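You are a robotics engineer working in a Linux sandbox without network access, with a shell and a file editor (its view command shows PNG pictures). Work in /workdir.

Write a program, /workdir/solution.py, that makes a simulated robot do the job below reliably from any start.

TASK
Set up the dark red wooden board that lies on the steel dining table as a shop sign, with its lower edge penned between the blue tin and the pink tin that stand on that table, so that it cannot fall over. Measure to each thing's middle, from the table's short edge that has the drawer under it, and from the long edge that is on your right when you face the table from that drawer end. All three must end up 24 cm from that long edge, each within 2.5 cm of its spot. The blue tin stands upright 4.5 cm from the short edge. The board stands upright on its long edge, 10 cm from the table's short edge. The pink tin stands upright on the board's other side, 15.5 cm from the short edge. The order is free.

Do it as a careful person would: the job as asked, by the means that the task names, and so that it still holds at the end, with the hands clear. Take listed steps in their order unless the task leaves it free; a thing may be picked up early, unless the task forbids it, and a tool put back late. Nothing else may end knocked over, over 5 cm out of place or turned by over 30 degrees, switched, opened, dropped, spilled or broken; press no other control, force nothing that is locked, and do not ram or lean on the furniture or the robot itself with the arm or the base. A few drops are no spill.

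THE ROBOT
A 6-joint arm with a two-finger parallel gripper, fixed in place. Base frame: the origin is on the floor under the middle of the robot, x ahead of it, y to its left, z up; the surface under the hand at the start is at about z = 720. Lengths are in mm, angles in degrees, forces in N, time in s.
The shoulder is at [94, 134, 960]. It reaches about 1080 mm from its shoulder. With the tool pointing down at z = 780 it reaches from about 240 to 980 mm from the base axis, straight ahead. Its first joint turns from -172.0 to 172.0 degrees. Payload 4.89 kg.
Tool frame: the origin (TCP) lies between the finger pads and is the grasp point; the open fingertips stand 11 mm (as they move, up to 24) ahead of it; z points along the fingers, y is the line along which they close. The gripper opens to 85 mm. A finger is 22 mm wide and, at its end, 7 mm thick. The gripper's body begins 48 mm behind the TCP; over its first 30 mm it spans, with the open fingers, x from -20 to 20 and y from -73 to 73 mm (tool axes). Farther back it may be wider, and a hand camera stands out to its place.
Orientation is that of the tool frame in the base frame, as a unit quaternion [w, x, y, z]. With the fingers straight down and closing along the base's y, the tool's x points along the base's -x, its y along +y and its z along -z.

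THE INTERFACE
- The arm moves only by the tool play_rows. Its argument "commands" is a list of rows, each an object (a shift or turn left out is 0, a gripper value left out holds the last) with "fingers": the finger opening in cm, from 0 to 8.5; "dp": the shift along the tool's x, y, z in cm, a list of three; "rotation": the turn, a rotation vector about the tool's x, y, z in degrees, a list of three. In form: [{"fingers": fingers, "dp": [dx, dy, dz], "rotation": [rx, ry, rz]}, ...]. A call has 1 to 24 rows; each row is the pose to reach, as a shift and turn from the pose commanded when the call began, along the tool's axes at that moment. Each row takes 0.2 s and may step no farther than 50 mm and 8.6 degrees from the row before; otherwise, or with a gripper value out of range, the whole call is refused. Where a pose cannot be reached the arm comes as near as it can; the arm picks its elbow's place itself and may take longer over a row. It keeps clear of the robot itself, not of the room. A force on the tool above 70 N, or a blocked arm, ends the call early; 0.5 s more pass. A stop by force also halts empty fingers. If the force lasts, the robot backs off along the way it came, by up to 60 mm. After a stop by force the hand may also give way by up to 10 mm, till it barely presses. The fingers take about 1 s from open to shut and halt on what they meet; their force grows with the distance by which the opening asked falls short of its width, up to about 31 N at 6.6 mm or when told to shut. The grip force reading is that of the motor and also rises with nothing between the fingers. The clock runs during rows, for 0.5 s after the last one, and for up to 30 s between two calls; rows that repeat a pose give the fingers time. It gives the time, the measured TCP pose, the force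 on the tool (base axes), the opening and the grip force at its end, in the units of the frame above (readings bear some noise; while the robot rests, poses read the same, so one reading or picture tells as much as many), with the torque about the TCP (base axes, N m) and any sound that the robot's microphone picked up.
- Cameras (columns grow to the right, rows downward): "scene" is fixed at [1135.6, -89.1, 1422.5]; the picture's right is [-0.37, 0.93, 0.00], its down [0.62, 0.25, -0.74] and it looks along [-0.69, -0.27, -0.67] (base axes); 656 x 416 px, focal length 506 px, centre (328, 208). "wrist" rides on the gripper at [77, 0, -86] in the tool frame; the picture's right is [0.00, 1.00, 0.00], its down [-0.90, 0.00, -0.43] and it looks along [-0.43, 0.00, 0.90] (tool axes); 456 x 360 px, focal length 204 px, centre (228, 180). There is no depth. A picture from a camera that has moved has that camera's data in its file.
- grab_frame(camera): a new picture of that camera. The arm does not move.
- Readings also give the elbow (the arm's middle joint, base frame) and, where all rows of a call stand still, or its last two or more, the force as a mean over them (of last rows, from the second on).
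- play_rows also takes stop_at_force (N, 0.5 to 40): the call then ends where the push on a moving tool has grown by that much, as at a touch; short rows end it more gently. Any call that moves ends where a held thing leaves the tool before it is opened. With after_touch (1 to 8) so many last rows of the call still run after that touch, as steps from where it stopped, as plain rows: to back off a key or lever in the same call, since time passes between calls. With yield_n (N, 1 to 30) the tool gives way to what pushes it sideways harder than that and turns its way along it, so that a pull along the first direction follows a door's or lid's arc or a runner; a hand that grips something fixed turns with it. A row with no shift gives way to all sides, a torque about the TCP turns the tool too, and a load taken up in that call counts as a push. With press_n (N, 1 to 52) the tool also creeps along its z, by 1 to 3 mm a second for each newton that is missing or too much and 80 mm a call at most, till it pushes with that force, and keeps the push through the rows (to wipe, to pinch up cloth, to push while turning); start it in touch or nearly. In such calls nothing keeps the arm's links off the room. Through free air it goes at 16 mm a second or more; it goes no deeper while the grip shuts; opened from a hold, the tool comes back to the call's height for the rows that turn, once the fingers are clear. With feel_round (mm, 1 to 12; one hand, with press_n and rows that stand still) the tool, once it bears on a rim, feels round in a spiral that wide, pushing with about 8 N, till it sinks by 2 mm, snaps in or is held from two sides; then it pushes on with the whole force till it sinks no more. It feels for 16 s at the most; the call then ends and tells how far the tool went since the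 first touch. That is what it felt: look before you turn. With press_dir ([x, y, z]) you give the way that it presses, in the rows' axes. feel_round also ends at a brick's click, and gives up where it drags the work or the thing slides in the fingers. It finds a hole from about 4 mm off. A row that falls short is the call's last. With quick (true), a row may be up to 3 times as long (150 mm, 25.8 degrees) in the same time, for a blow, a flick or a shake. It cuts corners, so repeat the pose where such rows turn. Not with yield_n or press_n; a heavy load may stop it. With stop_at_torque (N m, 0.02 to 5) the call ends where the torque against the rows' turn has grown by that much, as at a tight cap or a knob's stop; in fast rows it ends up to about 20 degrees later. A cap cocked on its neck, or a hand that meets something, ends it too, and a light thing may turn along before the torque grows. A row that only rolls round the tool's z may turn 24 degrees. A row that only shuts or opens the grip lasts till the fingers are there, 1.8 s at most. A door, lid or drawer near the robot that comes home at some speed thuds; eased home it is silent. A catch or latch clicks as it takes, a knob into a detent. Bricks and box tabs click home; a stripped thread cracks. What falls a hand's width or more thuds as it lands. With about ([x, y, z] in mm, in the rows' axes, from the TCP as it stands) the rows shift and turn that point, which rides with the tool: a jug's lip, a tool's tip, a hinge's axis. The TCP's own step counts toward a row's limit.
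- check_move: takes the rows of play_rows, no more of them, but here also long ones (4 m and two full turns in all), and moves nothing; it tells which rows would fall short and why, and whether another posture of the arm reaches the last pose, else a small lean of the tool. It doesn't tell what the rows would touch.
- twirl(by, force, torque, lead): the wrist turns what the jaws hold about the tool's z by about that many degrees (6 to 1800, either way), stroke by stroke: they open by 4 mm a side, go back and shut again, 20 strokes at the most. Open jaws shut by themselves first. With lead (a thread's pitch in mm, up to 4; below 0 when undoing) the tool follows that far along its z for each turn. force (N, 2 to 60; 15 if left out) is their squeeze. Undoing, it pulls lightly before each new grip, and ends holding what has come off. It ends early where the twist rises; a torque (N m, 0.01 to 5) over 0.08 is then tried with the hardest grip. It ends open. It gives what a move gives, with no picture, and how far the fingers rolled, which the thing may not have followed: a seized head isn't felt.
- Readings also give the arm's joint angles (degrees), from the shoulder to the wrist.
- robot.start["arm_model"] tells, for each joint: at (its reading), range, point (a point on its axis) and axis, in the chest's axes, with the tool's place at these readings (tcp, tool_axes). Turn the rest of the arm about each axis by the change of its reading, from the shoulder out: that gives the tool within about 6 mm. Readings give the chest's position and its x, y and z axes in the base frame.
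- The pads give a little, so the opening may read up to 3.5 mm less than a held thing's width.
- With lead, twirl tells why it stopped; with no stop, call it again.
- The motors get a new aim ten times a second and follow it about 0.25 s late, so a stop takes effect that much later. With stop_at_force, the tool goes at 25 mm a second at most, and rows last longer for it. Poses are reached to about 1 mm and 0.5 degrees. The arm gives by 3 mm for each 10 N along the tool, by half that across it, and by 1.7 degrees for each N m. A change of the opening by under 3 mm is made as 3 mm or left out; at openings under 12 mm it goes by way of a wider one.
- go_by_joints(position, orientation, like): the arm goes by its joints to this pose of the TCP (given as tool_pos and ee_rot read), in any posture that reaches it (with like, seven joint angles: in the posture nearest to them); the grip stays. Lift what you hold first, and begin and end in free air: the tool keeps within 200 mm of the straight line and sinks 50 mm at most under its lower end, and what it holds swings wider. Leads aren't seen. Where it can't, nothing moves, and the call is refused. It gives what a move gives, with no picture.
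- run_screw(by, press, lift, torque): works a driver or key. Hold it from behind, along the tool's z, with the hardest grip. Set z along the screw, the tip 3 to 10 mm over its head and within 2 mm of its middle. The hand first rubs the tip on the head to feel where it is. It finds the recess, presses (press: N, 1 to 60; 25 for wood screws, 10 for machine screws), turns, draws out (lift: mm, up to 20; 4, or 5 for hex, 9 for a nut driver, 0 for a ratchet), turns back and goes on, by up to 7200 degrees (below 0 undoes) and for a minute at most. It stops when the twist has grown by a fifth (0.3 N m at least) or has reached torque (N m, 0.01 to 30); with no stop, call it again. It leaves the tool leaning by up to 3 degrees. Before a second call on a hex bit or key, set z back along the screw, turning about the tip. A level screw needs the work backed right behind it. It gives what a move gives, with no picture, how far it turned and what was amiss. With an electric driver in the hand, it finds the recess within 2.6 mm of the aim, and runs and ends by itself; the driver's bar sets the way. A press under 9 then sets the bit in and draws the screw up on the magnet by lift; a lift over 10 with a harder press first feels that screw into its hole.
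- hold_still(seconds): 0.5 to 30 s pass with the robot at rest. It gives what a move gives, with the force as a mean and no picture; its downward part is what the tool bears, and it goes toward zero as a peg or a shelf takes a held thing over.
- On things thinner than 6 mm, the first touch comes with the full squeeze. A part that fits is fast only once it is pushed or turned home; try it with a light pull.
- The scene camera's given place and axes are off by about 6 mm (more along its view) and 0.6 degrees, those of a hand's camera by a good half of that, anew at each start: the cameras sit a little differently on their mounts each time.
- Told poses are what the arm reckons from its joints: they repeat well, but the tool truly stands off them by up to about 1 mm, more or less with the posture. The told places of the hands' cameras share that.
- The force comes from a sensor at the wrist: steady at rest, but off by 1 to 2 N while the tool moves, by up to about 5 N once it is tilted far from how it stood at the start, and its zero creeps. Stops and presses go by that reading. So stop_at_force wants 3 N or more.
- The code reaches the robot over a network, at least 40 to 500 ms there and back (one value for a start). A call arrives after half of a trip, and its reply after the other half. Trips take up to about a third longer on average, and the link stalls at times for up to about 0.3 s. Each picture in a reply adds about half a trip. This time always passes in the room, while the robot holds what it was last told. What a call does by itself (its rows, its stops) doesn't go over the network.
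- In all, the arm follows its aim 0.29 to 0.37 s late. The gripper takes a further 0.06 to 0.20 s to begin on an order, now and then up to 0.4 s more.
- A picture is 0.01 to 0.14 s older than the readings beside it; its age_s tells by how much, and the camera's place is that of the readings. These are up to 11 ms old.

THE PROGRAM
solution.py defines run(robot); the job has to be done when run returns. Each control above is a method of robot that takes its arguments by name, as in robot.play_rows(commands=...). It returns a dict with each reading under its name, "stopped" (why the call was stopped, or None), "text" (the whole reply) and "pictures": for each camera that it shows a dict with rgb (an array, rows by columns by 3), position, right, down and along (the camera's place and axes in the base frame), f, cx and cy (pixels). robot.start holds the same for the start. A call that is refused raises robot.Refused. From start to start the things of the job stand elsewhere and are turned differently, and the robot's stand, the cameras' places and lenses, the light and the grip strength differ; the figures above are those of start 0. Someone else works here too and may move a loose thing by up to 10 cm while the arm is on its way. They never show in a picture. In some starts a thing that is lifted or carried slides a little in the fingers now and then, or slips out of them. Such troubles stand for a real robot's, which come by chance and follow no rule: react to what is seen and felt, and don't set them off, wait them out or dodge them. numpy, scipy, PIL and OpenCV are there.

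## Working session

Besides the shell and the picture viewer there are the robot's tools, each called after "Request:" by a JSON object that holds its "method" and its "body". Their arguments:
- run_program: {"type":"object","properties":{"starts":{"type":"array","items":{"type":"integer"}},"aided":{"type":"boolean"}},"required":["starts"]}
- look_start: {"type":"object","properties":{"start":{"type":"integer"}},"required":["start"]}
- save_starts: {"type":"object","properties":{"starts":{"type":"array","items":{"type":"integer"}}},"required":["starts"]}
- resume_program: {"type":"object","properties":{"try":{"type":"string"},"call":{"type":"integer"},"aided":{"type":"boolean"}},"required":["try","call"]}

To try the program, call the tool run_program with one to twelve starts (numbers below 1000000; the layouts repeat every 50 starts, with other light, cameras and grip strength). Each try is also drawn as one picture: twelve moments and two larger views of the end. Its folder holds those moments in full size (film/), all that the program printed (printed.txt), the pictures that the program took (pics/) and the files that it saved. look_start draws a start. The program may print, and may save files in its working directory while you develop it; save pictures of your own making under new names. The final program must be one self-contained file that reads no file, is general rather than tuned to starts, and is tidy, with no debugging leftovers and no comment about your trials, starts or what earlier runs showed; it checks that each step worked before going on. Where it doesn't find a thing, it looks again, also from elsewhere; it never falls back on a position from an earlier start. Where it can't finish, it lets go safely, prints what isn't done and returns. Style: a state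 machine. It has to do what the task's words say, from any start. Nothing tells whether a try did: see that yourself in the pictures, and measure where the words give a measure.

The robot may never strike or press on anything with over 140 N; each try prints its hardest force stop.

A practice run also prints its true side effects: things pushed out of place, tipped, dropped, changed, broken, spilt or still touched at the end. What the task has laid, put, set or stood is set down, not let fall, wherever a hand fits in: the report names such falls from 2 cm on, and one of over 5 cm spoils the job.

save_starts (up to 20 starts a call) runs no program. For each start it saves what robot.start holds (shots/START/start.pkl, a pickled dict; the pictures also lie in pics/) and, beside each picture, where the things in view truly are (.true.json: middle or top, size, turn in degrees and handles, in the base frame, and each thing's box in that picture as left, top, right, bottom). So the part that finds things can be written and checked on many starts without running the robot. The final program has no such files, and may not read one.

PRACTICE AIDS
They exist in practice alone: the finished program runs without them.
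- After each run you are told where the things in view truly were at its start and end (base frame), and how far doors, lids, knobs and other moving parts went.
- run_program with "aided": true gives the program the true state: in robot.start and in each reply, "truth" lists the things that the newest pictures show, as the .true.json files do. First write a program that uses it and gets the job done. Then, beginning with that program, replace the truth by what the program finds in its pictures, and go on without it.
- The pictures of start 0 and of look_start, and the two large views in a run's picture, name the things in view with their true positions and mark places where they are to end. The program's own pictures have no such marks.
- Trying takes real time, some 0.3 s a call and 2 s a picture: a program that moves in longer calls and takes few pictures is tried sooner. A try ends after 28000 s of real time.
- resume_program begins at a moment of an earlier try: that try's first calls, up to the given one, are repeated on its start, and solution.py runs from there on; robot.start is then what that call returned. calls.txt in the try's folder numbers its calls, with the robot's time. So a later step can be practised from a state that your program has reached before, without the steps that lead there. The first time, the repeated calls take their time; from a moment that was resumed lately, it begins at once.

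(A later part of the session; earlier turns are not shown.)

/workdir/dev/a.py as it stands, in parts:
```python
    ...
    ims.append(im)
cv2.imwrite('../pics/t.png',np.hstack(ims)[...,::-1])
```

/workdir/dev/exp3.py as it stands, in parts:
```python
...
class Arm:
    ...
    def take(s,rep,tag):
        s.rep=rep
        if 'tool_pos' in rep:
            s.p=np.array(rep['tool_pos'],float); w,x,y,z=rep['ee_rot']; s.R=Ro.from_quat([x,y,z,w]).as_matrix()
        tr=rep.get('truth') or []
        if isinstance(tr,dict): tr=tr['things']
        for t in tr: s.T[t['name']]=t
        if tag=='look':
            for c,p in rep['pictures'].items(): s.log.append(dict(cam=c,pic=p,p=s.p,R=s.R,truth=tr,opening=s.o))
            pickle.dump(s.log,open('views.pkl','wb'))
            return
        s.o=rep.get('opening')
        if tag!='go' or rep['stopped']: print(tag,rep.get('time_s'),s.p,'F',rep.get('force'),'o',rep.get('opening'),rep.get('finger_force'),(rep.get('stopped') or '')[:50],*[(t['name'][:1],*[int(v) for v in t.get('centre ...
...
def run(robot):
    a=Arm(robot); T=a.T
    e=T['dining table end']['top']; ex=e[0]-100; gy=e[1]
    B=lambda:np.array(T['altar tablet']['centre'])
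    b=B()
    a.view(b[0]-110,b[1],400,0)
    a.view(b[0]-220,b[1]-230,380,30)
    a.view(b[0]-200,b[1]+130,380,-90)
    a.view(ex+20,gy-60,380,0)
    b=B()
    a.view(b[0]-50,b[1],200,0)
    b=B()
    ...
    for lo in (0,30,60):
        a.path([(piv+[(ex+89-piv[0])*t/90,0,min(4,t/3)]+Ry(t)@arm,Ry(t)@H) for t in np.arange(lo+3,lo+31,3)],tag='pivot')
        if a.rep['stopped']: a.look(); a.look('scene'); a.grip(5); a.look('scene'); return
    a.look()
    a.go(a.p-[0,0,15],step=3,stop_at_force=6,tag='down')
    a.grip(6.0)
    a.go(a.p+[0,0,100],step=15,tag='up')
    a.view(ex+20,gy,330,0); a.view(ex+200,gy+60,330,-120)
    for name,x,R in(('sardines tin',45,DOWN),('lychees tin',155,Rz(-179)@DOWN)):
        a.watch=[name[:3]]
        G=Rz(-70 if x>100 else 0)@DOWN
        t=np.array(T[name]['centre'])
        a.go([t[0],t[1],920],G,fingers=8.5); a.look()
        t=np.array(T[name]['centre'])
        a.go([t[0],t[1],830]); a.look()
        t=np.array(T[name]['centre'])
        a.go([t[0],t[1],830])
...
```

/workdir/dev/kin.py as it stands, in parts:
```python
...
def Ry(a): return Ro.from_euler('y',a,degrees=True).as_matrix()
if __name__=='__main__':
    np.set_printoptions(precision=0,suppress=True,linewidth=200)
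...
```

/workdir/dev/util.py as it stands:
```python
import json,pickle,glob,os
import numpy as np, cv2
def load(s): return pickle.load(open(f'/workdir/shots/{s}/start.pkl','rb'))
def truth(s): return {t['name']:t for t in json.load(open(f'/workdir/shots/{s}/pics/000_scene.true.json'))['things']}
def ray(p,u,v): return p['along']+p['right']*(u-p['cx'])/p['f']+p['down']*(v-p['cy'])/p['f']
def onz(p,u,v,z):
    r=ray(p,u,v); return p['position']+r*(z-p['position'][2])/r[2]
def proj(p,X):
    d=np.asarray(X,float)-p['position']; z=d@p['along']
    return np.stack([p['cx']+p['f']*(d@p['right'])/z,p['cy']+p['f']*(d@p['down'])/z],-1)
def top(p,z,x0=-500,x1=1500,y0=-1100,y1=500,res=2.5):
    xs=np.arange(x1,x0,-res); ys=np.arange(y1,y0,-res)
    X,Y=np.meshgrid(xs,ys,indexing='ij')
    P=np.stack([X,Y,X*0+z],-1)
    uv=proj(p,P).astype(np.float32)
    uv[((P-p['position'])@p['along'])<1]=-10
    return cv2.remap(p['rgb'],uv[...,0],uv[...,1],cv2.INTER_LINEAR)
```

View /workdir/pics/t.png

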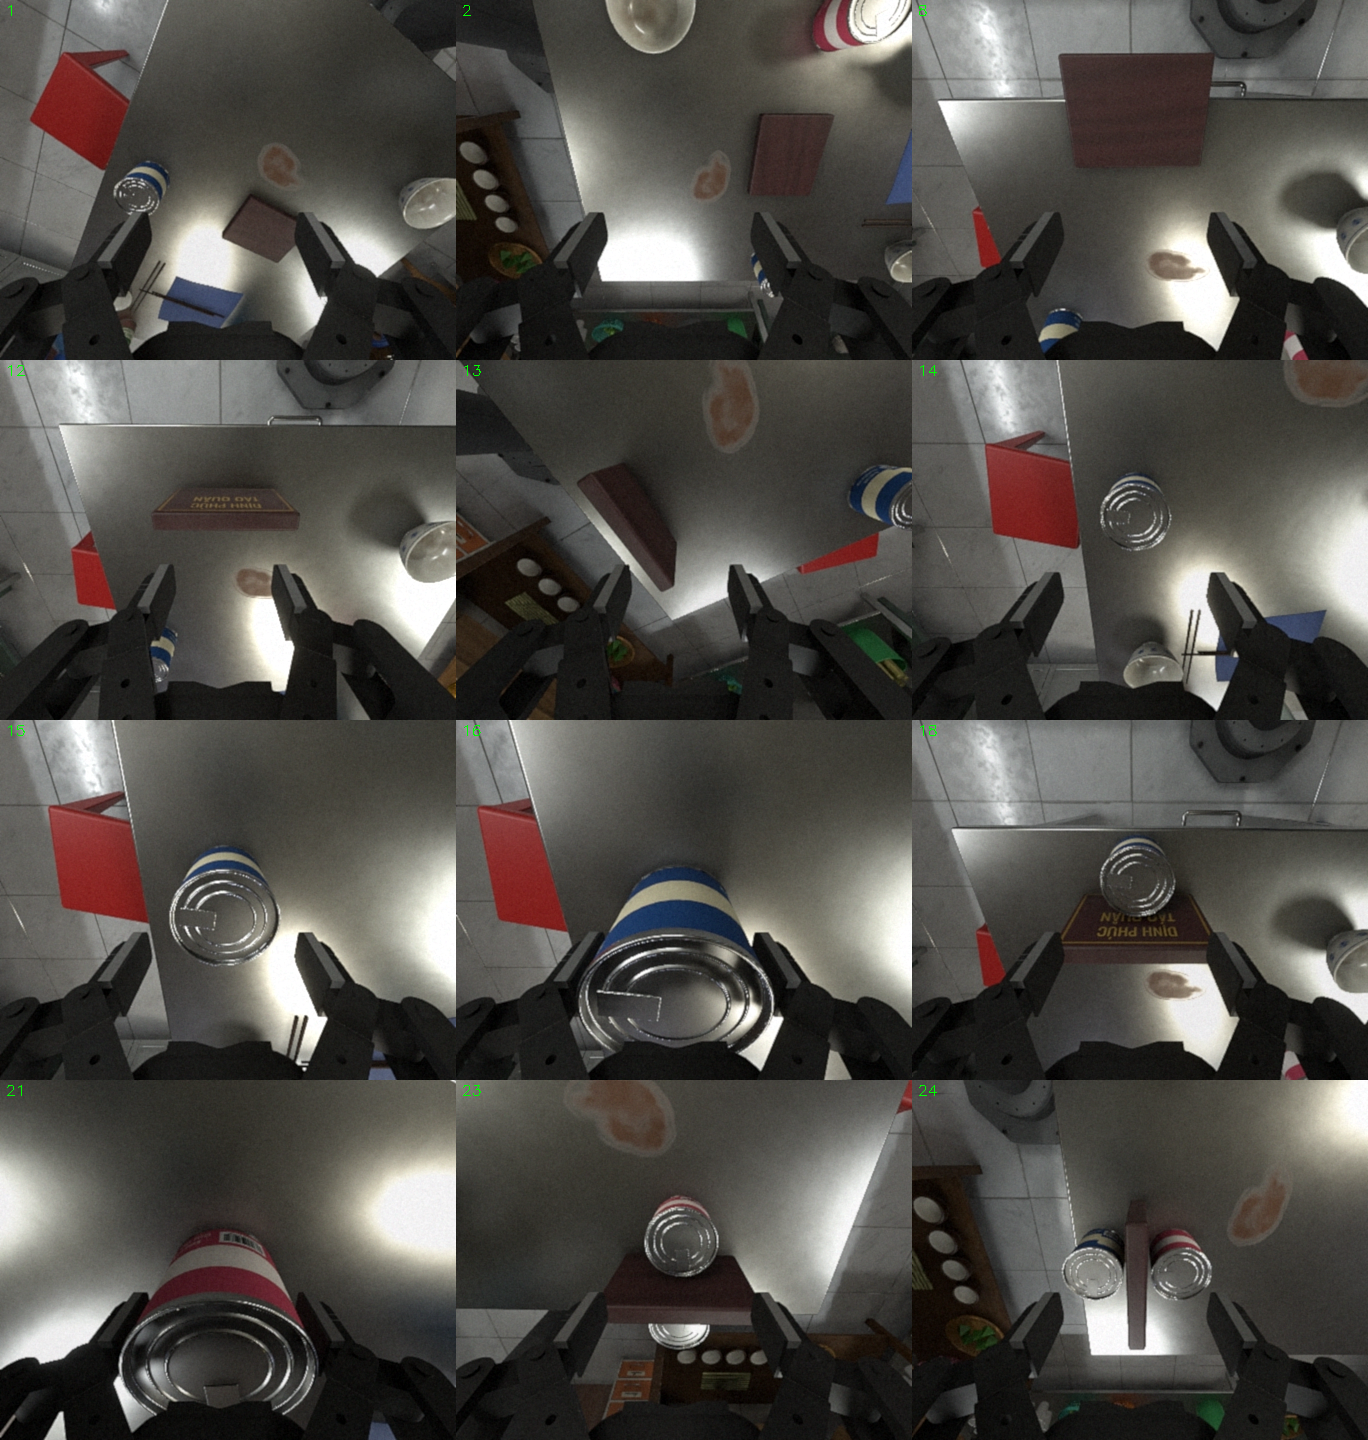

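```bash
cd /workdir/dev; cat > b.py <<'E'
from util import *
import matplotlib
matplotlib.use('Agg')
import matplotlib.pyplot as plt
pics=[]
for s in range(30):
    d=load(s); T=truth(s)
    for c in d['pictures']: pics.append((d['pictures'][c],T,c))
for r in glob.glob('../runs/008*/views.pkl'):
    for v in pickle.load(open(r,'rb'))[:5]: pics.append((v['pic'],{t['name']:t for t in v['truth']},v['cam']))
def chroma(p):
    im=cv2.GaussianBlur(p['rgb'].astype(np.float32),(0,0),0.8)
    L=np.log(im+8); a=L[...,0]-L[...,1]; b=L[...,2]-L[...,1]
    ok=(im[...,1]>50)&(im.max(2)<235)&(np.hypot(a,b)<0.3)
    return a-np.median(a[ok]),b-np.median(b[ok]),im[...,1],np.median(a[ok]),np.median(b[ok])
def samp(p,P,A):
    uv=proj(p,P); h,w=A[0].shape
    ok=(uv[:,0]>0)&(uv[:,0]<w-1)&(uv[:,1]>0)&(uv[:,1]<(h-1 if w>500 else 210))&((P-p['position'])@p['along']>50)
    u=uv[ok].round().astype(int); return np.stack([a[u[:,1],u[:,0]] for a in A[:3]],1)
S={k:[] for k in ('board','table','blue','pink','stain','cream')}
rng=np.random.default_rng(0)
for p,T,c in pics:
    A=chroma(p); b=np.array(T['altar tablet']['centre'])
    S['board'].append(samp(p,b+rng.uniform(-1,1,(40,3))*[42,60,0]+[0,0,11],A))
    S['table'].append(samp(p,b+rng.uniform(-1,1,(60,3))*[120,90,0]+[-260,-200,-11],A))
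    S['stain'].append(samp(p,b+rng.uniform(-1,1,(15,3))*[15,20,0]+[-135,-30,-11],A))
    for k,n in(('blue','sardines tin'),('pink','lychees tin')):
        if n not in T: continue
        t=np.array(T[n]['centre']); d=p['position']-t; an=np.arctan2(d[1],d[0])+rng.uniform(-.6,.6,15)
        if np.hypot(*d[:2])<250: continue
        for kk,z in((k,24),(k,-26),('cream',0)):
            S[kk].append(samp(p,t+np.stack([37*np.cos(an),37*np.sin(an),an*0+z],1),A))
fig,ax=plt.subplots(1,2,figsize=(14,6))
for k,col in zip(S,('brown','gray','blue','magenta','orange','yellow')):
    X=np.vstack(S[k]); ax[0].scatter(X[:,0],X[:,1],s=2,c=col); ax[1].scatter(X[:,0],X[:,2],s=2,c=col)
ax[0].grid();ax[1].grid();plt.tight_layout();plt.savefig('../pics/t.png',dpi=80)
# unwrap tins
rows=[]
for r in sorted(glob.glob('../runs/008*/views.pkl')):
    L=[v for v in pickle.load(open(r,'rb')) if v['cam']=='wrist']; row=[]
    for i,n in((0,'sardines tin'),(0,'lychees tin'),(4,'lychees tin'),(16,'sardines tin'),(21,'lychees tin')):
        v=L[min(i,len(L)-1)];p=v['pic'];t=np.array([q for q in v['truth'] if q['name']==n][0]['centre']);d=p['position']-t
        an,z=np.meshgrid(np.arctan2(d[1],d[0])+np.linspace(-1,1,150),np.arange(50,-50,-.5))
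        uv=proj(p,t+np.stack([37*np.cos(an),37*np.sin(an),z],-1)).astype(np.float32)
        im=cv2.remap(p['rgb'],uv[...,0],uv[...,1],1); im[20::20,:8]=(0,255,0); row.append(im)
    rows.append(np.hstack(row))
cv2.imwrite('../pics/u.png',np.vstack(rows)[...,::-1])
E
python3 b.py
```

```text
Traceback (most recent call last):
  File "/workdir/dev/b.py", line 2, in <module>
    import matplotlib
ModuleNotFoundError: No module named 'matplotlib'
```

View /workdir/pics/t.png

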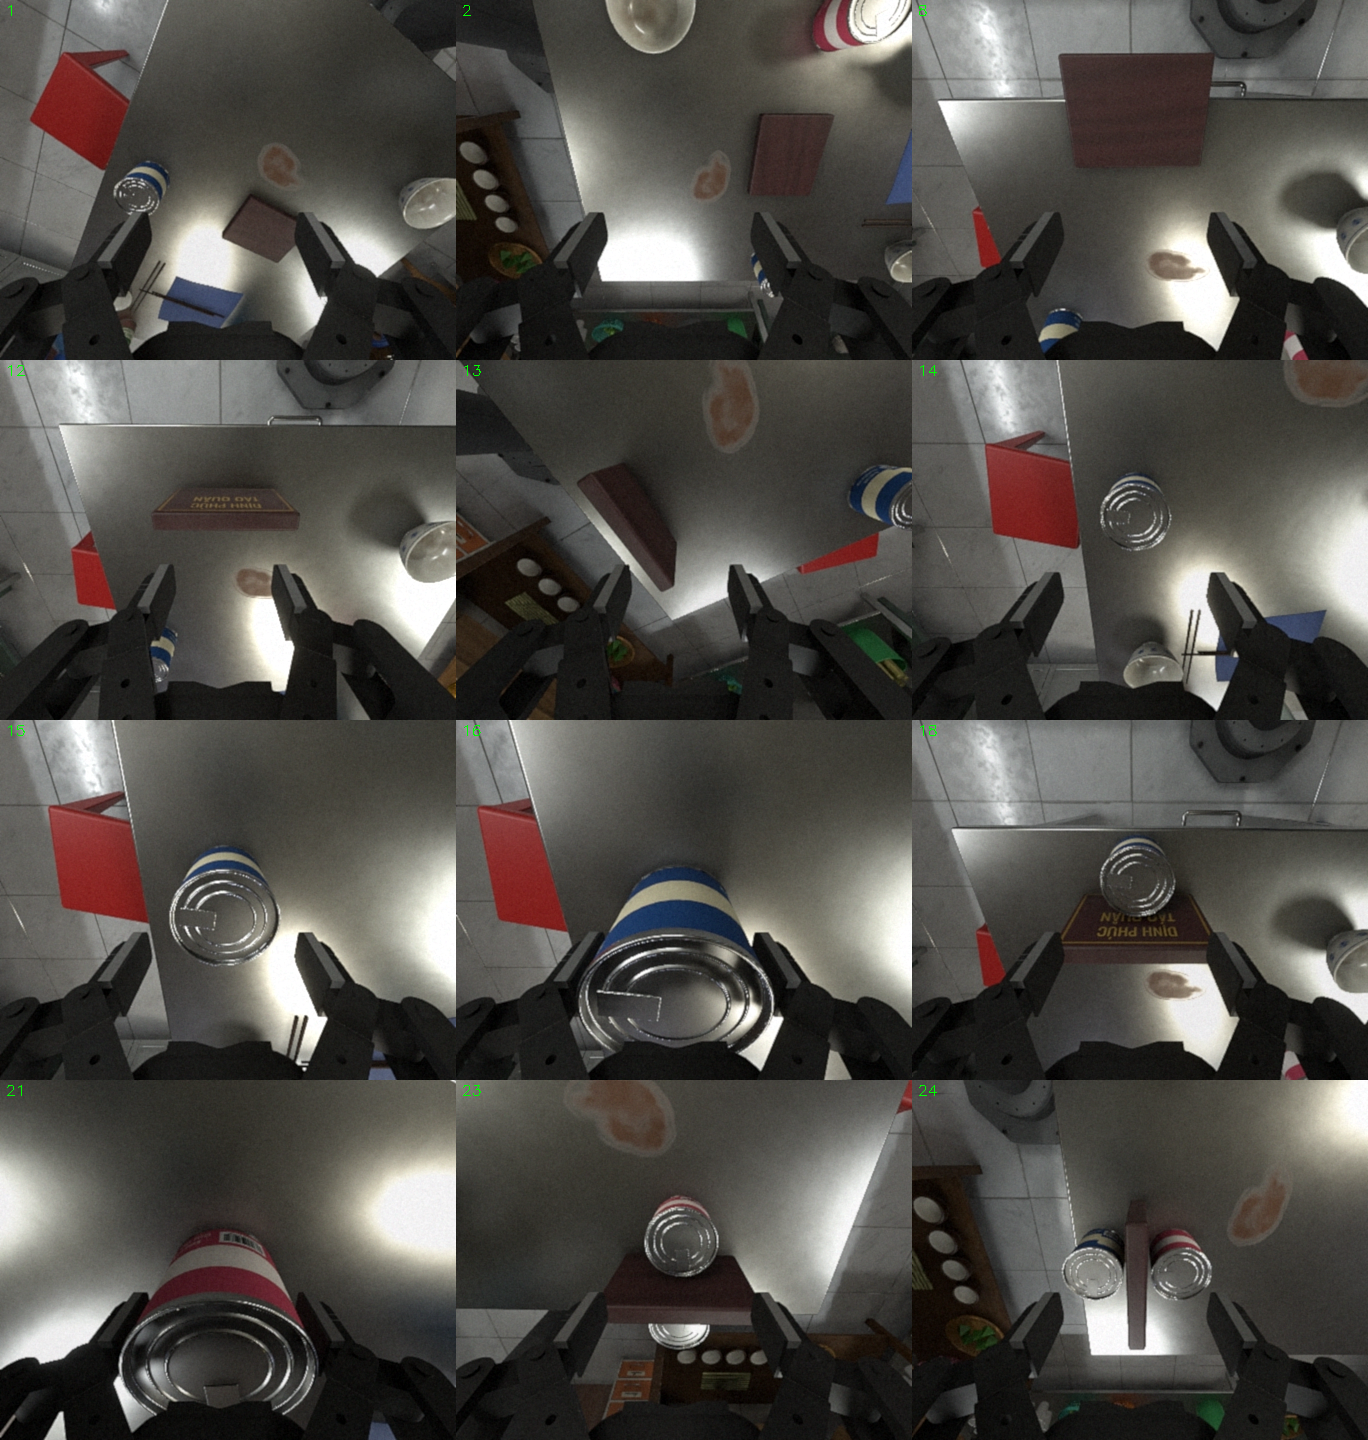

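View /workdir/pics/u.png

```text
The path /workdir/pics/u.png does not exist. Please provide a valid path.
```

```bash
cd /workdir/dev; python3 - <<'E'
s=open('b.py').read()
s=s.replace("import matplotlib\nmatplotlib.use('Agg')\nimport matplotlib.pyplot as plt\n","")
a=s.index("fig,ax=");b=s.index("# unwrap")
s=s[:a]+'''pl=np.full((600,750,3),255,np.uint8)
px=lambda a,b:(int(350+200*a),int(400-300*b))
for a in np.arange(-1.5,2.1,.25): cv2.line(pl,px(a,-1),px(a,2),(220,220,220)); cv2.putText(pl,f'{a:.2f}',px(a,-.6),0,.3,(0,0,0))
for b in np.arange(-.5,1.3,.25): cv2.line(pl,px(-2,b),px(2,b),(220,220,220)); cv2.putText(pl,f'{b:.2f}',px(-1.7,b),0,.3,(0,0,0))
for k,col in zip(S,((120,40,20),(128,128,128),(0,0,255),(255,0,255),(255,140,0),(0,190,0))):
    X=np.vstack(S[k]); print(k,np.percentile(X,[2,10,50,90,98],axis=0).T.round(2).tolist())
    for x in X: cv2.circle(pl,px(x[0],x[1]),1,col)
'''+s[b:].replace("np.vstack(rows)[...,::-1]","np.hstack([np.vstack(rows),pl])[...,::-1]")
open('b.py','w').write(s)
E
python3 b.py
```

```text
board [[0.11, 0.14, 0.23, 0.3, 0.34], [-0.03, -0.02, 0.01, 0.03, 0.04], [37.23, 42.19, 54.45, 74.6, 80.99]]
table [[-0.04, -0.03, -0.0, 0.02, 0.03], [-0.07, -0.06, -0.01, 0.05, 0.08], [59.1, 66.46, 103.85, 253.32, 254.88]]
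blue [[-0.55, -0.49, -0.11, 0.01, 0.03], [-0.14, -0.06, 0.18, 0.51, 0.57], [33.48, 42.7, 68.65, 151.85, 180.04]]
pink [[0.01, 0.06, 0.49, 0.86, 0.9], [-0.03, -0.0, 0.13, 0.28, 0.3], [30.27, 41.38, 66.35, 136.24, 181.44]]
stain [[-0.0, 0.01, 0.11, 0.2, 0.25], [-0.16, -0.12, -0.06, -0.02, 0.0], [66.95, 73.59, 94.83, 142.36, 200.63]]
cream [[-0.48, -0.14, 0.02, 0.43, 0.88], [-0.15, -0.11, 0.03, 0.26, 0.5], [39.68, 49.75, 128.8, 194.8, 217.38]]
```

View /workdir/pics/u.png

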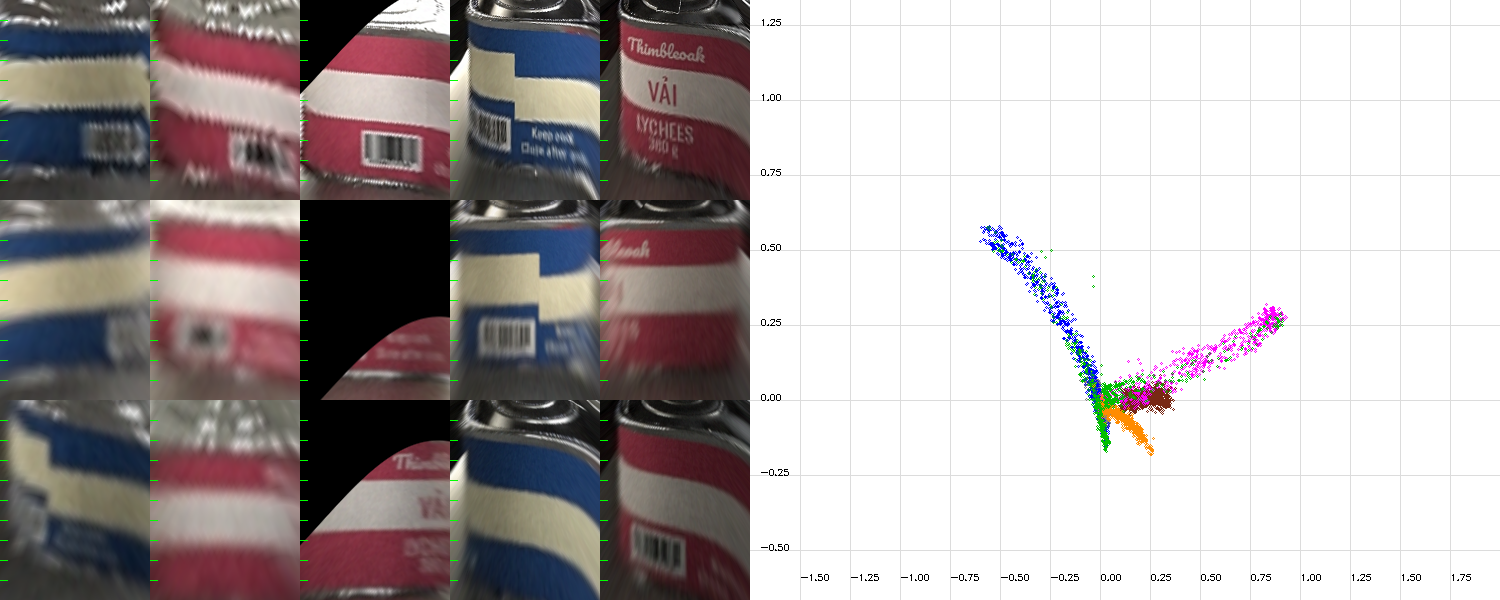

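```bash
cd /workdir/dev; cat > p1_vision.py <<'E'
"""Stand the red board on its long edge and pen it between the blue and the pink tin.

The lying board is wider than the jaws open. It is therefore slid partly over the table's
drawer end, taken there by its faces and raised about its far edge; the tins follow.

Lengths are in mm, angles in degrees. A pose is (x, y, yaw) in the base frame. Table
coordinates (u, v) are measured from the drawer end and from the right long edge.
"""
from dataclasses import dataclass
from enum import Enum, auto
from itertools import product

import cv2
import numpy as np
from scipy.optimize import least_squares
from scipy.spatial.transform import Rotation

TABLE_Z = 720.0
BOARD_LENGTH, BOARD_WIDTH, BOARD_THICKNESS = 160.0, 125.0, 22.0
TIN_RADIUS, TIN_HEIGHT = 37.0, 80.0
GOALS = {"board": (100.0, 240.0), "blue tin": (45.0, 240.0), "pink tin": (155.0, 240.0)}
TINS = ("blue tin", "pink tin")

OPEN = 85.0                                   # the jaws' full opening
FINGERTIP = 11.0                              # open fingertips ahead of the TCP
FINGER_HALF_WIDTH = 11.0
CAMERA_ON_TOOL = np.array([77.0, 0.0, -86.0])
UP = np.array([0.0, 0.0, 1.0])


# ---------------------------------------------------------------- geometry

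def rot(axis, angle):
    return Rotation.from_euler(axis, angle, degrees=True).as_matrix()


def pointing_down(yaw):
    """Tool axes with the fingers down; the hand camera looks along the heading yaw."""
    return rot("z", yaw) @ np.diag([-1.0, 1.0, -1.0])


def heading(yaw):
    return np.array([np.cos(np.radians(yaw)), np.sin(np.radians(yaw))])


def wrap(angle, period):
    return (angle + period / 2) % period - period / 2


def above(xy, height):
    """The point at that height over the table top."""
    return np.array([xy[0], xy[1], TABLE_Z + height])


def to_base(pose, points):
    """Points given in the frame of a pose (z from the table top), in the base frame."""
    return np.asarray(points) @ rot("z", pose[2]).T + above(pose, 0.0)


def to_local(pose, xy):
    """The place of base points (x, y) in the frame of a pose."""
    return (np.asarray(xy)[..., :2] - pose[:2]) @ rot("z", pose[2])[:2, :2]


def grid(*axes):
    return np.stack(np.meshgrid(*axes, indexing="ij"), axis=-1).reshape(-1, len(axes))


def span(middle, reach, step):
    return middle + step * np.arange(-(reach // step), reach // step + 1)


def ramp(values, zero, one):
    return np.clip((values - zero) / (one - zero), 0.0, 1.0)


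# ---------------------------------------------------------------- models of the things

class Prism:
    """A convex upright prism, as probe points on its faces and along its edges."""

    def __init__(self, corners, height, bands, top_painted):
        """bands lists (z, painted) for the rings of probes round its side."""
        corners = np.column_stack([corners, np.zeros(len(corners))])
        sides = np.roll(corners, -1, axis=0) - corners
        lengths = np.linalg.norm(sides, axis=1)
        normals = np.cross(sides / lengths[:, None], UP)
        faces, edges = [], []
        for i, (corner, side, normal) in enumerate(zip(corners, sides, normals)):
            along = side / lengths[i]
            for t in self.stations(lengths[i], 8.0):
                edges.append((corner + t * side + height * UP, along, normal, UP))
                edges.append((corner + t * side, along, normal, -UP))
            for t in self.stations(height, 8.0):
                edges.append((corner + t * height * UP, UP, normals[i - 1], normal))
            for t in self.stations(lengths[i], 25.0):
                point = corner + t * side
                faces += [(point + z * UP, normal, painted) for z, painted in bands]
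                faces += [(k * point + height * UP, UP, top_painted) for k in (0.45, 0.85)]
        self.height = height
        self.half_size = corners.max(axis=0)[:2]
        self.is_round = len(corners) > 4
        self.face_points, self.face_normals, self.painted = map(np.array, zip(*faces))
        self.edge_points, self.edge_tangents, self.left, self.right = map(np.array, zip(*edges))
        outward = self.left + self.right
        self.halo = self.edge_points + 9.0 * outward / np.linalg.norm(outward, axis=1)[:, None]

    @staticmethod
    def stations(length, spacing):
        count = max(1, round(length / spacing))
        return (np.arange(count) + 0.5) / count

    def on_outline(self, eye):
        """Which edge points lie on the silhouette seen from eye (..., 3), in the prism's frame."""
        def facing(normals):
            return eye @ normals.T > (self.edge_points * normals).sum(axis=1)
        return facing(self.left) != facing(self.right)

    def visible_edges(self, eye):
        shown = self.on_outline(eye) | (self.is_round & (self.right[:, 2] > 0.5))
        return self.edge_points[shown], self.edge_tangents[shown]


class TableCorner:
    """The drawer end and the right long edge of the table, seen from their corner."""

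    def visible_edges(self, eye):
        reach = np.arange(15.0, 600.0, 12.0)[:, None]
        axes = np.eye(3)[:2]
        return np.vstack([reach * axis for axis in axes]), np.repeat(axes, len(reach), axis=0)


def slab(depth, height):
    corners = np.array([[1, 1], [-1, 1], [-1, -1], [1, -1]]) * [depth / 2, BOARD_LENGTH / 2]
    bands = [(t * height, True) for t in Prism.stations(height, 30.0)]
    return Prism(corners, height, bands, top_painted=True)


LYING_BOARD = slab(BOARD_WIDTH, BOARD_THICKNESS)
UPRIGHT_BOARD = slab(BOARD_THICKNESS, BOARD_WIDTH)
TIN = Prism(TIN_RADIUS * heading(np.arange(0, 360, 15)).T, TIN_HEIGHT,
            [(12.0, True), (22.0, True), (44.0, False), (64.0, True), (70.0, True)],
            top_painted=False)
SHAPES = {"board": (LYING_BOARD, UPRIGHT_BOARD), "blue tin": (TIN,), "pink tin": (TIN,)}


@dataclass
class Thing:
    name: str
    shape: object
    pose: np.ndarray

    @property
    def xy(self):
        return self.pose[:2]

    def distance(self, xy):
        """How far base points (x, y) are from the thing's footprint."""
        if self.shape.is_round:
            return np.linalg.norm(xy - self.xy, axis=-1) - TIN_RADIUS
        beyond = np.abs(to_local(self.pose, xy)) - self.shape.half_size
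        return np.linalg.norm(np.maximum(beyond, 0), axis=-1) + np.minimum(beyond.max(axis=-1), 0)


# ---------------------------------------------------------------- vision

class Picture:
    """A camera picture with its colour maps. mount is the camera's shift and turn on its seat."""

    def __init__(self, shot, mount=None, hidden_boxes=()):
        self.origin = np.array(shot["position"], float)
        self.axes = np.column_stack([shot["right"], shot["down"], shot["along"]])
        self.focal, self.centre = shot["f"], np.array([shot["cx"], shot["cy"]]) - 0.5
        self.mount = np.zeros(6) if mount is None else mount
        rgb = cv2.GaussianBlur(np.asarray(shot["rgb"], np.float32), (0, 0), 0.8)
        logs = np.log(rgb + 8.0)
        red, blue = logs[..., 0] - logs[..., 1], logs[..., 2] - logs[..., 1]
        grey = (rgb[..., 1] > 50) & (rgb.max(axis=2) < 235) & (np.abs(red) < 0.15)
        if grey.any():
            red, blue = red - np.median(red[grey]), blue - np.median(blue[grey])
        self.tones = np.dstack([np.sqrt(rgb.mean(axis=2)) / 6.0, red, blue])
        self.colours = {
            "board": ramp(red, 0.05, 0.12) * ramp(red, 0.6, 0.45) * ramp(blue, -0.09, -0.04),
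            "blue tin": ramp(blue - red, 0.2, 0.5),
            "pink tin": ramp(red, 0.35, 0.55) * ramp(blue, 0.0, 0.1),
        }
        self.clear = np.zeros(red.shape, np.float32)
        self.clear[3:-3, 3:-3] = 1.0
        for box in hidden_boxes:
            cv2.fillConvexPoly(self.clear, cv2.convexHull(self.project(box).astype(np.int32)), 0.0)

    @property
    def eye(self):
        return self.origin + self.axes @ self.mount[:3]

    def project(self, points):
        axes = self.axes @ Rotation.from_rotvec(self.mount[3:], degrees=True).as_matrix()
        seen = (points - self.eye) @ axes
        return self.centre + self.focal * seen[..., :2] / np.maximum(seen[..., 2:], 1.0)

    @staticmethod
    def read(image, pixels):
        """The image at pixels (rows, columns, 2); zero outside it."""
        return cv2.remap(image, np.clip(pixels, -9, 9999).astype(np.float32), None, cv2.INTER_LINEAR)


def colour_scores(name, shape, places, yaw, pictures):
    """For each place, how well the thing's colour fills the shape there and stops at its outline."""
    turn = rot("z", yaw)
    origins = np.column_stack([places, np.full(len(places), TABLE_Z)])
    sums, weights = np.zeros((3, len(places))), np.zeros((3, len(places)))
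    coverage = np.zeros(len(places))
    for picture in pictures:
        def probe(points):
            pixels = picture.project(origins[:, None] + points @ turn.T)
            return picture.read(picture.colours[name], pixels), picture.read(picture.clear, pixels)

        eye = (picture.eye - origins) @ turn
        facing = eye @ shape.face_normals.T - (shape.face_points * shape.face_normals).sum(axis=1)
        facing = np.maximum(facing, 0) / np.linalg.norm(eye, axis=1)[:, None]
        colour, clear = probe(shape.face_points)
        halo_colour, halo_clear = probe(shape.halo)
        groups = ((colour, facing * clear * shape.painted), (colour, facing * clear * ~shape.painted),
                  (halo_colour, halo_clear * shape.on_outline(eye)))
        for i, (values, weight) in enumerate(groups):
            sums[i] += (values * weight).sum(axis=1)
            weights[i] += weight.sum(axis=1)
        coverage = np.maximum(coverage, (facing * clear).sum(axis=1) / facing.sum(axis=1))
    painted, plain, halo = sums / (weights + [[0.5], [1e-6], [1e-6]])
    return (painted - plain - halo) * ramp(coverage, 0.25, 0.55)


def search(name, shape, pictures, middle, reach):
    """The best pose of the shape within reach of middle, by colour, and its score."""
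    pose, score = np.array([middle[0], middle[1], 0.0]), -np.inf
    stages = ((reach, 8.0, 0, 1), (10.0, 2.0, 0, 1)) if shape.is_round else (
        (reach, 16.0, 90, 15), (20.0, 4.0, 12, 3))
    for shift, step, turn, turn_step in stages:
        places = grid(span(pose[0], shift, step), span(pose[1], shift, step))
        yaws = span(pose[2], turn, turn_step)
        scores = np.array([colour_scores(name, shape, places, yaw, pictures) for yaw in yaws])
        i, j = np.unravel_index(scores.argmax(), scores.shape)
        pose, score = np.array([*places[j], wrap(yaws[i], 180)]), scores[i, j]
    return Thing(name, shape, pose), score


def match_edges(thing, picture, reach):
    """Pair the thing's visible edge points with the picture's edges within reach pixels.

    Gives the points, the matched pixels, the normals there, and which matches are distinct.
    """
    eye = np.append(to_local(thing.pose, picture.eye), picture.eye[2] - TABLE_Z)
    points, tangents = thing.shape.visible_edges(eye)
    pixels = picture.project(to_base(thing.pose, points))
    along = picture.project(to_base(thing.pose, points + tangents)) - pixels
    normals = along[:, ::-1] * [1, -1] / (np.linalg.norm(along, axis=1)[:, None] + 1e-9)
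    offsets = span(0.0, reach + 1.0, 0.25)
    lines = pixels[:, None] + offsets[:, None] * normals[:, None]
    shown = picture.read(picture.clear, lines).min(axis=1) > 0.99
    profile = picture.read(picture.tones, lines)
    contrast = np.linalg.norm(profile[:, 8:] - profile[:, :-8], axis=2)
    offsets = offsets[4:-4]
    best = (contrast * np.exp(-0.5 * (offsets / reach) ** 2)).argmax(axis=1)
    distinct = contrast[np.arange(len(best)), best] > 0.07
    found = pixels + offsets[best, None] * normals
    return points[shown], found[shown], normals[shown], distinct[shown]


def fit(things, pictures, mount=None):
    """Refine the things' poses on the pictures' edges; with mount, that camera's seating too."""
    def assign(values):
        for thing, pose in zip(things, values[6:].reshape(-1, 3)):
            thing.pose = pose.copy()
        if mount is not None:
            mount[:] = values[:6]

    def residuals(values, start, matches):
        assign(values)
        parts = [values[:6] * [1, 1, 1, 8, 8, 8], 0.02 * (values[6:] - start[6:])]
        for thing, picture, (points, found, normals, distinct) in matches:
            miss = ((picture.project(to_base(thing.pose, points)) - found) * normals).sum(axis=1)
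            parts.append(miss * distinct)
        return np.concatenate(parts)

    for reach in (7.0, 5.0, 3.0, 2.0):
        start = np.concatenate([np.zeros(6) if mount is None else mount] + [t.pose for t in things])
        matches = [(t, p, match_edges(t, p, reach)) for t, p in product(things, pictures)]
        assign(least_squares(residuals, start, args=(start, matches), loss="soft_l1",
                             f_scale=0.7, max_nfev=15).x)


def edge_support(thing, pictures):
    """The share of the thing's visible edges that the pictures show where its pose puts them."""
    hits = []
    for picture in pictures:
        points, found, _, distinct = match_edges(thing, picture, 4.0)
        miss = np.linalg.norm(picture.project(to_base(thing.pose, points)) - found, axis=1)
        hits += list(distinct & (miss < 2.0))
    return np.mean(hits) if len(hits) >= 15 else 0.0


def detect(name, pictures, middle, reach):
    """The thing as the pictures show it within reach of middle, or None."""
    candidates = []
    for shape in SHAPES[name]:
        thing, score = search(name, shape, pictures, middle, reach)
        if score > 0.35:
            fit([thing], pictures)
            support = edge_support(thing, pictures)
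            if support > 0.45:
                candidates.append((score + support, thing))
    return max(candidates, key=lambda c: c[0])[1] if candidates else None


def first_edge(pictures, frame, yaws, stations):
    """The first long straight edge at table height that is met going back from a frame.

    The edge lies across the frame's -x axis, turned by one of yaws, and is probed at the
    given stations along y. Gives its distance and turn, or None. Lines of the floor do not
    keep their place at table height from one viewpoint to the next, so they score low.
    """
    distances = np.arange(0.0, 700.0, 1.5)
    points = grid(-distances, stations, [0.0]).reshape(len(distances), len(stations), 3)
    scores = []
    for yaw in yaws:
        total, seen = 0.0, 0.0
        for picture in pictures:
            pixels = picture.project(to_base(frame + [0, 0, yaw], points))
            clear = cv2.erode(picture.read(picture.clear, pixels), np.ones((9, 1))) > 0.99
            tones = cv2.blur(picture.read(picture.tones, pixels), (3, 1))
            step = np.linalg.norm(np.roll(tones, 2, axis=0) - np.roll(tones, -2, axis=0), axis=2)
            step[:2] = step[-2:] = 0
            total = total + (ramp(step, 0.05, 0.15) * clear).sum(axis=1)
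            seen = seen + clear.sum(axis=1)
        scores.append(total / np.maximum(seen, 1.5 * len(stations)))
    scores = np.array(scores)
    best = scores.max(axis=0)
    strong = np.flatnonzero(best > max(0.4, 0.7 * best.max()))
    if not len(strong):
        return None
    j = strong[0] + best[strong[0]:strong[0] + 12].argmax()
    return distances[j], yaws[scores[:, j].argmax()]


def detect_table(pictures, inside):
    """The table's near right corner, sought outward from a point on its top, or None."""
    end = first_edge(pictures, np.array([*inside, 0.0]), span(0.0, 15.0, 1.0), span(-40.0, 240.0, 8.0))
    if end is None:
        return None
    foot = inside - end[0] * heading(end[1])
    side = first_edge(pictures, np.array([*foot, end[1] + 90]), [0.0], -span(250.0, 230.0, 8.0))
    if side is None:
        return None
    return Thing("table", TableCorner(), np.array([*(foot - side[0] * heading(end[1] + 90)), end[1]]))


def gripper_boxes(position, axes, opening):
    """Corners of boxes that enclose the gripper as the hand camera sees it."""
    half = opening / 2
    boxes = [grid([-40, 36], [-42, 42], [-80, -66])]
    for side in (-1, 1):
        boxes.append(grid([-15, 15], side * np.array([half - 4, half + 16]), [-32, 26 - opening / 8]))
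        boxes.append(grid([-24, 24], side * np.array([half - 4, 76]), [-60, -20]))
        boxes.append(grid([-24, 24], side * np.array([8, 76]), [-80, -52]))
    return [position + box @ axes.T for box in boxes]
E
cat > t1.py <<'E'
import sys,time
from util import *
from p1_vision import *
np.set_printoptions(precision=1,suppress=True,linewidth=200)
NM={'board':'altar tablet','blue tin':'sardines tin','pink tin':'lychees tin'}
def tr(v,n):
    for t in v['truth']:
        if t['name']==n: return t
def draw(P,rgb,things):
    im=cv2.resize(rgb,None,fx=1,fy=1).copy(); im[P.clear<.5]=im[P.clear<.5]//2+np.uint8([0,50,0])
    for t in things:
        pts,f,n,d=match_edges(t,P,3.)
        for q in P.project(to_base(t.pose,pts)): cv2.circle(im,(int(q[0]+.5),int(q[1]+.5)),0,(255,255,0))
    return im
if __name__=='__main__':
  for r in sorted(glob.glob('../runs/008*')):
    L=[v for v in pickle.load(open(r+'/views.pkl','rb')) if v['cam']=='wrist']
    mount=np.zeros(6)
    Ps=[Picture(v['pic'],mount,gripper_boxes(v['p'],v['R'],v['opening'])) for v in L]
    t0=time.time(); b0=np.array(tr(L[0],NM['board'])['centre'][:2])
    th=[detect(n,Ps[:4],b0,450) for n in NM]
    print(r,time.time()-t0,[t.pose-[*tr(L[0],NM[t.name])['centre'][:2],0] for t in th])
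    fit(th,Ps[:4],mount); print(time.time()-t0,mount,[t.pose-[*tr(L[0],NM[t.name])['centre'][:2],0] for t in th])
    tb=detect_table(Ps[:4],th[0].xy); e=np.array(tr(L[0],'dining table end')['top'])-[100,240,720]; print(time.time()-t0,tb.pose-e)
    fit(th+[tb],Ps[:4],mount); print(time.time()-t0,mount,[t.pose-[*tr(L[0],NM[t.name])['centre'][:2],0] for t in th],tb.pose-e,edge_support(tb,Ps[:4]))
    for i,(v,P) in enumerate(zip(L,Ps)):
        o=''
        for n in NM:
            t=tr(v,NM[n])
            if t is None or 'box' not in t: continue
            c=np.array(t['centre'][:2]); best=[]
            for sh in SHAPES[n]:
                q,sc=search(n,sh,[P],c+[13,-7],130); fit([q],[P]); best.append((sc,edge_support(q,[P]),q))
            sc,su,q=max(best,key=lambda a:a[0]+a[1])
            o+=f"| {n[:4]}{'U' if q.shape is UPRIGHT_BOARD else ''} {sc:.2f} {su:.2f} {q.pose-[*c,0]} "
        if r.endswith('3'): print(i,int(v['p'][2]),o)
  cv2.imwrite('../pics/t.png',np.hstack([draw(Ps[i],L[i]['pic']['rgb'],th+[tb]) for i in (0,2,3)])[...,::-1])
E
python3 t1.py
```

```text
../runs/008_start0 12.412792205810547 [array([ 3.2, -1.5, -0.4]), array([ -0.4,  -0.4, -33.8]), array([-1. , -3.9, -8.3])]
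12.67454195022583 [-0.3  0.8 -8.3  0.4  0.3  0.1] [array([ 0.6,  1.4, -0.2]), array([ -3.2,  -1.3, -17.7]), array([  1. ,   2.7, -12.6])]
13.099458932876587 [-7.2  7.3 -1. ]
13.440869808197021 [-0.1  0.4 -8.2  0.3  0.3  0.1] [array([ 0.6,  1.4, -0.3]), array([-3.2, -1.3, -5.6]), array([  0.9,   2.4, -23.1])] [-4.1  3.2 -0.4] 0.9140271493212669
../runs/008_start16 12.01050615310669 [array([ 2.6,  0.7, -0.3]), array([  1.6,   2. , -29.7]), array([  1.4,  -2.7, -23.3])]
12.292035818099976 [-1.3  3.1 -7.4  0.6 -0.1  0.2] [array([ 2.3, -0.2, -0.4]), array([ -1.6,  -3.2, -42.5]), array([  3.1,   2.7, -22.1])]
12.747308015823364 [ 0.8 -0.2  0. ]
13.156275749206543 [-1.5  0.3 -6.3  0.4  0.   0.2] [array([ 1.8,  0.5, -0.4]), array([ -2.8,  -2. , -52. ]), array([  1.8,   2.5, -21.9])] [-2.3  0.9 -0.4] 0.8545454545454545
../runs/008_start3 11.655062437057495 [array([-3.8, -3. ,  0.2]), array([-2.8, -5.5,  8.3]), array([-4.6, -4.4, 15.3])]
11.899761199951172 [ 0.8  4.1 -6.4  0.1  0.2  0.4] [array([ 0.7, -1. , -0.5]), array([ -1.5,  -5.7, -14.5]), array([ 2.5,  0.6, 26.5])]
12.401454448699951 [-0.8  0.5  0. ]
12.846397638320923 [ 0.3  3.1 -5.5  0.1  0.3  0.3] [array([ 0.1, -0.6, -0.5]), array([ -2.1,  -5. , -11.1]), array([ 1.8,  0.6, 24.5])] [-3.3  0.6 -0.3] 0.880184331797235
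0 1033 
1 1013 
2 1012 
3 1014 
4 832 
5 770 
6 779 
7 737 
8 894 
9 731 
10 731 
11 835 
12 963 
13 963 
14 919 
15 830 
16 765 
17 794 
18 907 
19 918 
20 830 
21 764 
22 794 
23 908 
24 934 
25 963 
```

View /workdir/pics/t.png

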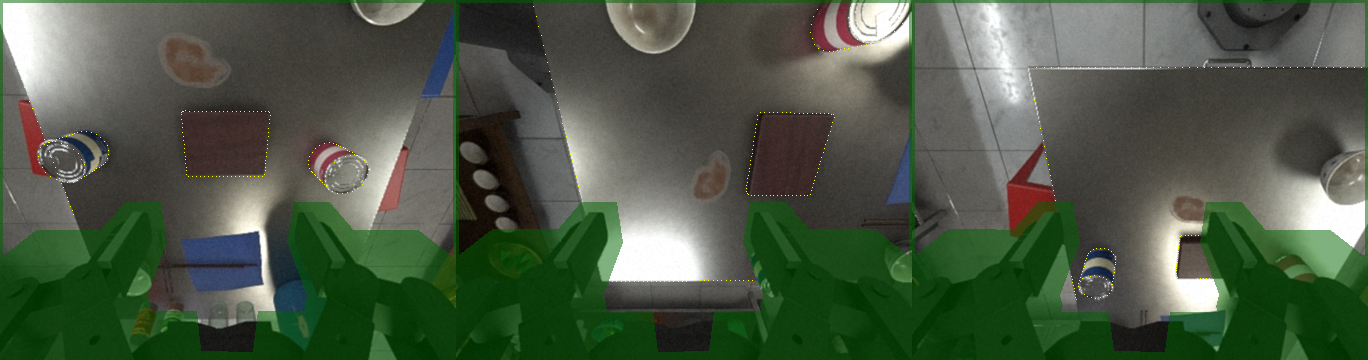

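```bash
cd /workdir/dev; python3 - <<'E'
s=open('p1_vision.py').read()
s=s.replace("boxes = [grid([-40, 36], [-42, 42], [-80, -66])]","boxes = [grid([-24, 24], [-42, 42], [-80, -44])]")
s=s.replace("        boxes.append(grid([-24, 24], side * np.array([half - 4, 76]), [-60, -20]))\n        boxes.append(grid([-24, 24], side * np.array([8, 76]), [-80, -52]))\n","        boxes.append(grid([-24, 24], side * np.array([half - 14, 76]), [-80, -22]))\n")
open('p1_vision.py','w').write(s)
E
cat > t2.py <<'E'
from t1 import *
# mount from the things' centres only: shapes get free size parameters
runs=[]
for r in sorted(glob.glob('../runs/008*')):
    L=[v for v in pickle.load(open(r+'/views.pkl','rb')) if v['cam']=='wrist']
    mount=np.zeros(6); items=[]
    for i,v in enumerate(L):
        P=Picture(v['pic'],mount,gripper_boxes(v['p'],v['R'],v['opening']))
        if v['opening']<55 or v['p'][2]<800: continue
        for n in NM:
            t=tr(v,NM[n])
            if t is None: continue
            sh=TIN if 'tin' in n else (LYING_BOARD if t['tilt']>80 else UPRIGHT_BOARD)
            if i>17 and n=='board': continue
            if i>17 and t['centre'][0]<560: continue
            items.append((Thing(n,sh,np.array([*t['centre'][:2],0.])),P))
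        if i<9: items.append((Thing('table',TableCorner(),np.array(tr(v,'dining table end')['top'])-[100,240,720.]),P))
    runs.append((mount,items))
def kind(t,pts):
    k=np.zeros(len(pts),int)
    if t.name=='table': return np.where(pts[:,0]>0,0,1)
    top=pts[:,2]>t.shape.height-.1; bot=pts[:,2]<.1
    return (2 if t.name=='board' else 5)+np.where(top,0,np.where(bot,1,2))
names='tabR tabN bTop bBot bVert tTop tBot tVert'.split()
x=np.zeros(6*len(runs)+8+2)
def adj(t,pts,k,x):
    q=x[-10:]; pts=pts.copy()
    if t.name=='table': pts[:,:2]+=np.where(k[:,None]==0,[0,q[0]],[q[1],0]); return pts
    if t.name=='board':
        h=t.shape.half_size; pts[:,:2]-=np.sign(pts[:,:2])*(np.abs(pts[:,:2])>h-.01)*q[k][:,None]; pts[:,2]-=(k==2)*q[8]
    else:
        pts[:,:2]*=(1-q[k]/37)[:,None]; pts[:,2]-=(k==5)*q[9]
    return pts
for reach in (7,5,3,3,2):
    M=[]
    for j,(mount,items) in enumerate(runs):
        for t,P in items:
            pts,f,n,d=match_edges(t,P,float(reach))
            if len(pts): M.append((j,t,P,pts[d],f[d],n[d],kind(t,pts[d])))
    def res(x,split=False):
        o=[]
        for j,(m,_) in enumerate(runs): m[:]=x[6*j:6*j+6]
        for j,t,P,pts,f,n,k in M: o.append(((P.project(to_base(t.pose,adj(t,pts,k,x)))-f)*n).sum(1))
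        return np.concatenate(o)
    x=least_squares(res,x,loss='soft_l1',f_scale=.7,max_nfev=15).x
r=res(x);K=np.concatenate([m[-1] for m in M])
print(x[:-10].reshape(-1,6).round(2).tolist()); print(x[-2:])
for k,n in enumerate(names): print(n,round(x[-10+k],2),(K==k).sum(),np.median(np.abs(r[K==k])).round(2))
E
python3 t2.py
```

```text
[[1.22, 0.46, -3.61, 0.27, 0.17, -0.18], [-0.71, 0.61, -1.62, 0.44, 0.02, -0.08], [2.5, 3.25, -0.8, -0.04, 0.26, -0.03]]
[0.9 0.7]
tabR 1.4 298 0.31
tabN 0.82 348 0.31
bTop 0.4 904 0.25
bBot 1.14 434 0.34
bVert 1.16 238 0.27
tTop -0.44 556 0.61
tBot 0.82 337 0.58
tVert 0.03 540 0.51
```

```bash
cd /workdir/dev; python3 - <<'E'
s=open('p1_vision.py').read()
s=s.replace("""        self.halo = self.edge_points + 9.0 * outward / np.linalg.norm(outward, axis=1)[:, None]
""","""        outward /= np.linalg.norm(outward, axis=1)[:, None]
        self.halo = self.edge_points + 9.0 * outward
        self.edge_points -= chamfer * outward
""").replace("bands, top_painted):","bands, top_painted, chamfer):").replace("top_painted=True)","top_painted=True, chamfer=1.3)").replace("top_painted=False)","top_painted=False, chamfer=0.3)")
s=s.replace("return np.vstack([reach * axis for axis in axes]), np.repeat(axes, len(reach), axis=0)","points = np.vstack([reach * axis + self.CHAMFER * axis[[1, 0, 2]] for axis in axes])\n        return points, np.repeat(axes, len(reach), axis=0)")
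s=s.replace('''seen from their corner."""
''','''seen from their corner."""

    CHAMFER = 1.0
''')
s=s.replace("for t in self.stations(height, 8.0):","for t in self.stations(height, 14.0):")
s=s.replace("""        places = grid(span(pose[0], shift, step), span(pose[1], shift, step))
""","""        places = grid(span(pose[0], shift, step), span(pose[1], shift, step))
        places = places[colour_near(name, shape, places, pictures)]
        if not len(places):
            return None, 0.0
""")
s=s.replace("def colour_scores(",'''def colour_near(name, shape, places, pictures):
    """Which places show enough of the thing's colour to be worth a closer test."""
    probes = shape.face_points[shape.painted][::3]
    points = np.column_stack([places, np.full(len(places), TABLE_Z)])[:, None] + probes
    shares = sum(p.read(p.colours[name], p.project(points)).mean(axis=1) for p in pictures)
    return shares > 0.3 * shares.max()


def colour_scores(''')
open('p1_vision.py','w').write(s)
s=open('t1.py').read()
s=s.replace("if t is None or 'box' not in t: continue","""if t is None or P.read(P.clear,P.project(np.array([[t['centre']]])))[0,0]<.5 or (v['opening']<55): continue""")
s=s.replace("q,sc=search(n,sh,[P],c+[13,-7],130); fit","q,sc=search(n,sh,[P],c+[13,-7],130)\n                if q is None: continue\n                fit").replace("            sc,su,q=max","            if not best: continue\n            sc,su,q=max")
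s=s.replace("{q.pose-[*c,0]}","{(q.pose-[*c,0])[:3 if n=='board' else 2]}")
open('t1.py','w').write(s)
E
python3 t1.py
```

```text
../runs/008_start0 1.025517463684082 [array([ 2.8, -1.5, -0.4]), array([ -0.2,  -0.5, -33.5]), array([-2. , -4.3, -5.6])]
1.2779741287231445 [ 0.9  0.7 -5.4  0.4  0.3 -0.1] [array([ 0.2,  1.6, -0.2]), array([ -2.5,  -0.1, -18.9]), array([  0.1,   1.5, -24.1])]
1.727095127105713 [0.2 4.6 0. ]
2.2157187461853027 [ 0.8  2.  -5.5  0.6  0.2 -0. ] [array([ 0.2,  1.3, -0.2]), array([ -2.2,  -0.2, -38.7]), array([  0.2,   1.1, -38.6])] [-3.   3.  -0.3] 0.9044943820224719/workdir/dev/p1_vision.py:241: RuntimeWarning: invalid value encountered in divide
  coverage = np.maximum(coverage, (facing * clear).sum(axis=1) / facing.sum(axis=1))
Traceback (most recent call last):
  File "/workdir/dev/t1.py", line 35, in <module>
    fit([q],[P]); best.append((sc,edge_support(q,[P]),q))
    ~~~^^^^^^^^^
  File "/workdir/dev/p1_vision.py", line 303, in fit
    matches = [(t, p, match_edges(t, p, reach)) for t, p in product(things, pictures)]
                      ~~~~~~~~~~~^^^^^^^^^^^^^
  File "/workdir/dev/p1_vision.py", line 275, in match_edges
    shown = picture.read(picture.clear, lines).min(axis=1) > 0.99
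            ~~~~~~~~~~~~^^^^^^^^^^^^^^^^^^^^^^
  File "/workdir/dev/p1_vision.py", line 209, in read
    return cv2.remap(image, np.clip(pixels, -9, 9999).astype(np.float32), None, cv2.INTER_LINEAR)
           ~~~~~~~~~^^^^^^^^^^^^^^^^^^^^^^^^^^^^^^^^^^^^^^^^^^^^^^^^^^^^^^^^^^^^^^^^^^^^^^^^^^^^^
cv2.error: OpenCV(4.12.0) /io/opencv/modules/imgproc/src/imgwarp.cpp:1703: error: (-215:Assertion failed) !_map1.empty() in function 'remap'
```

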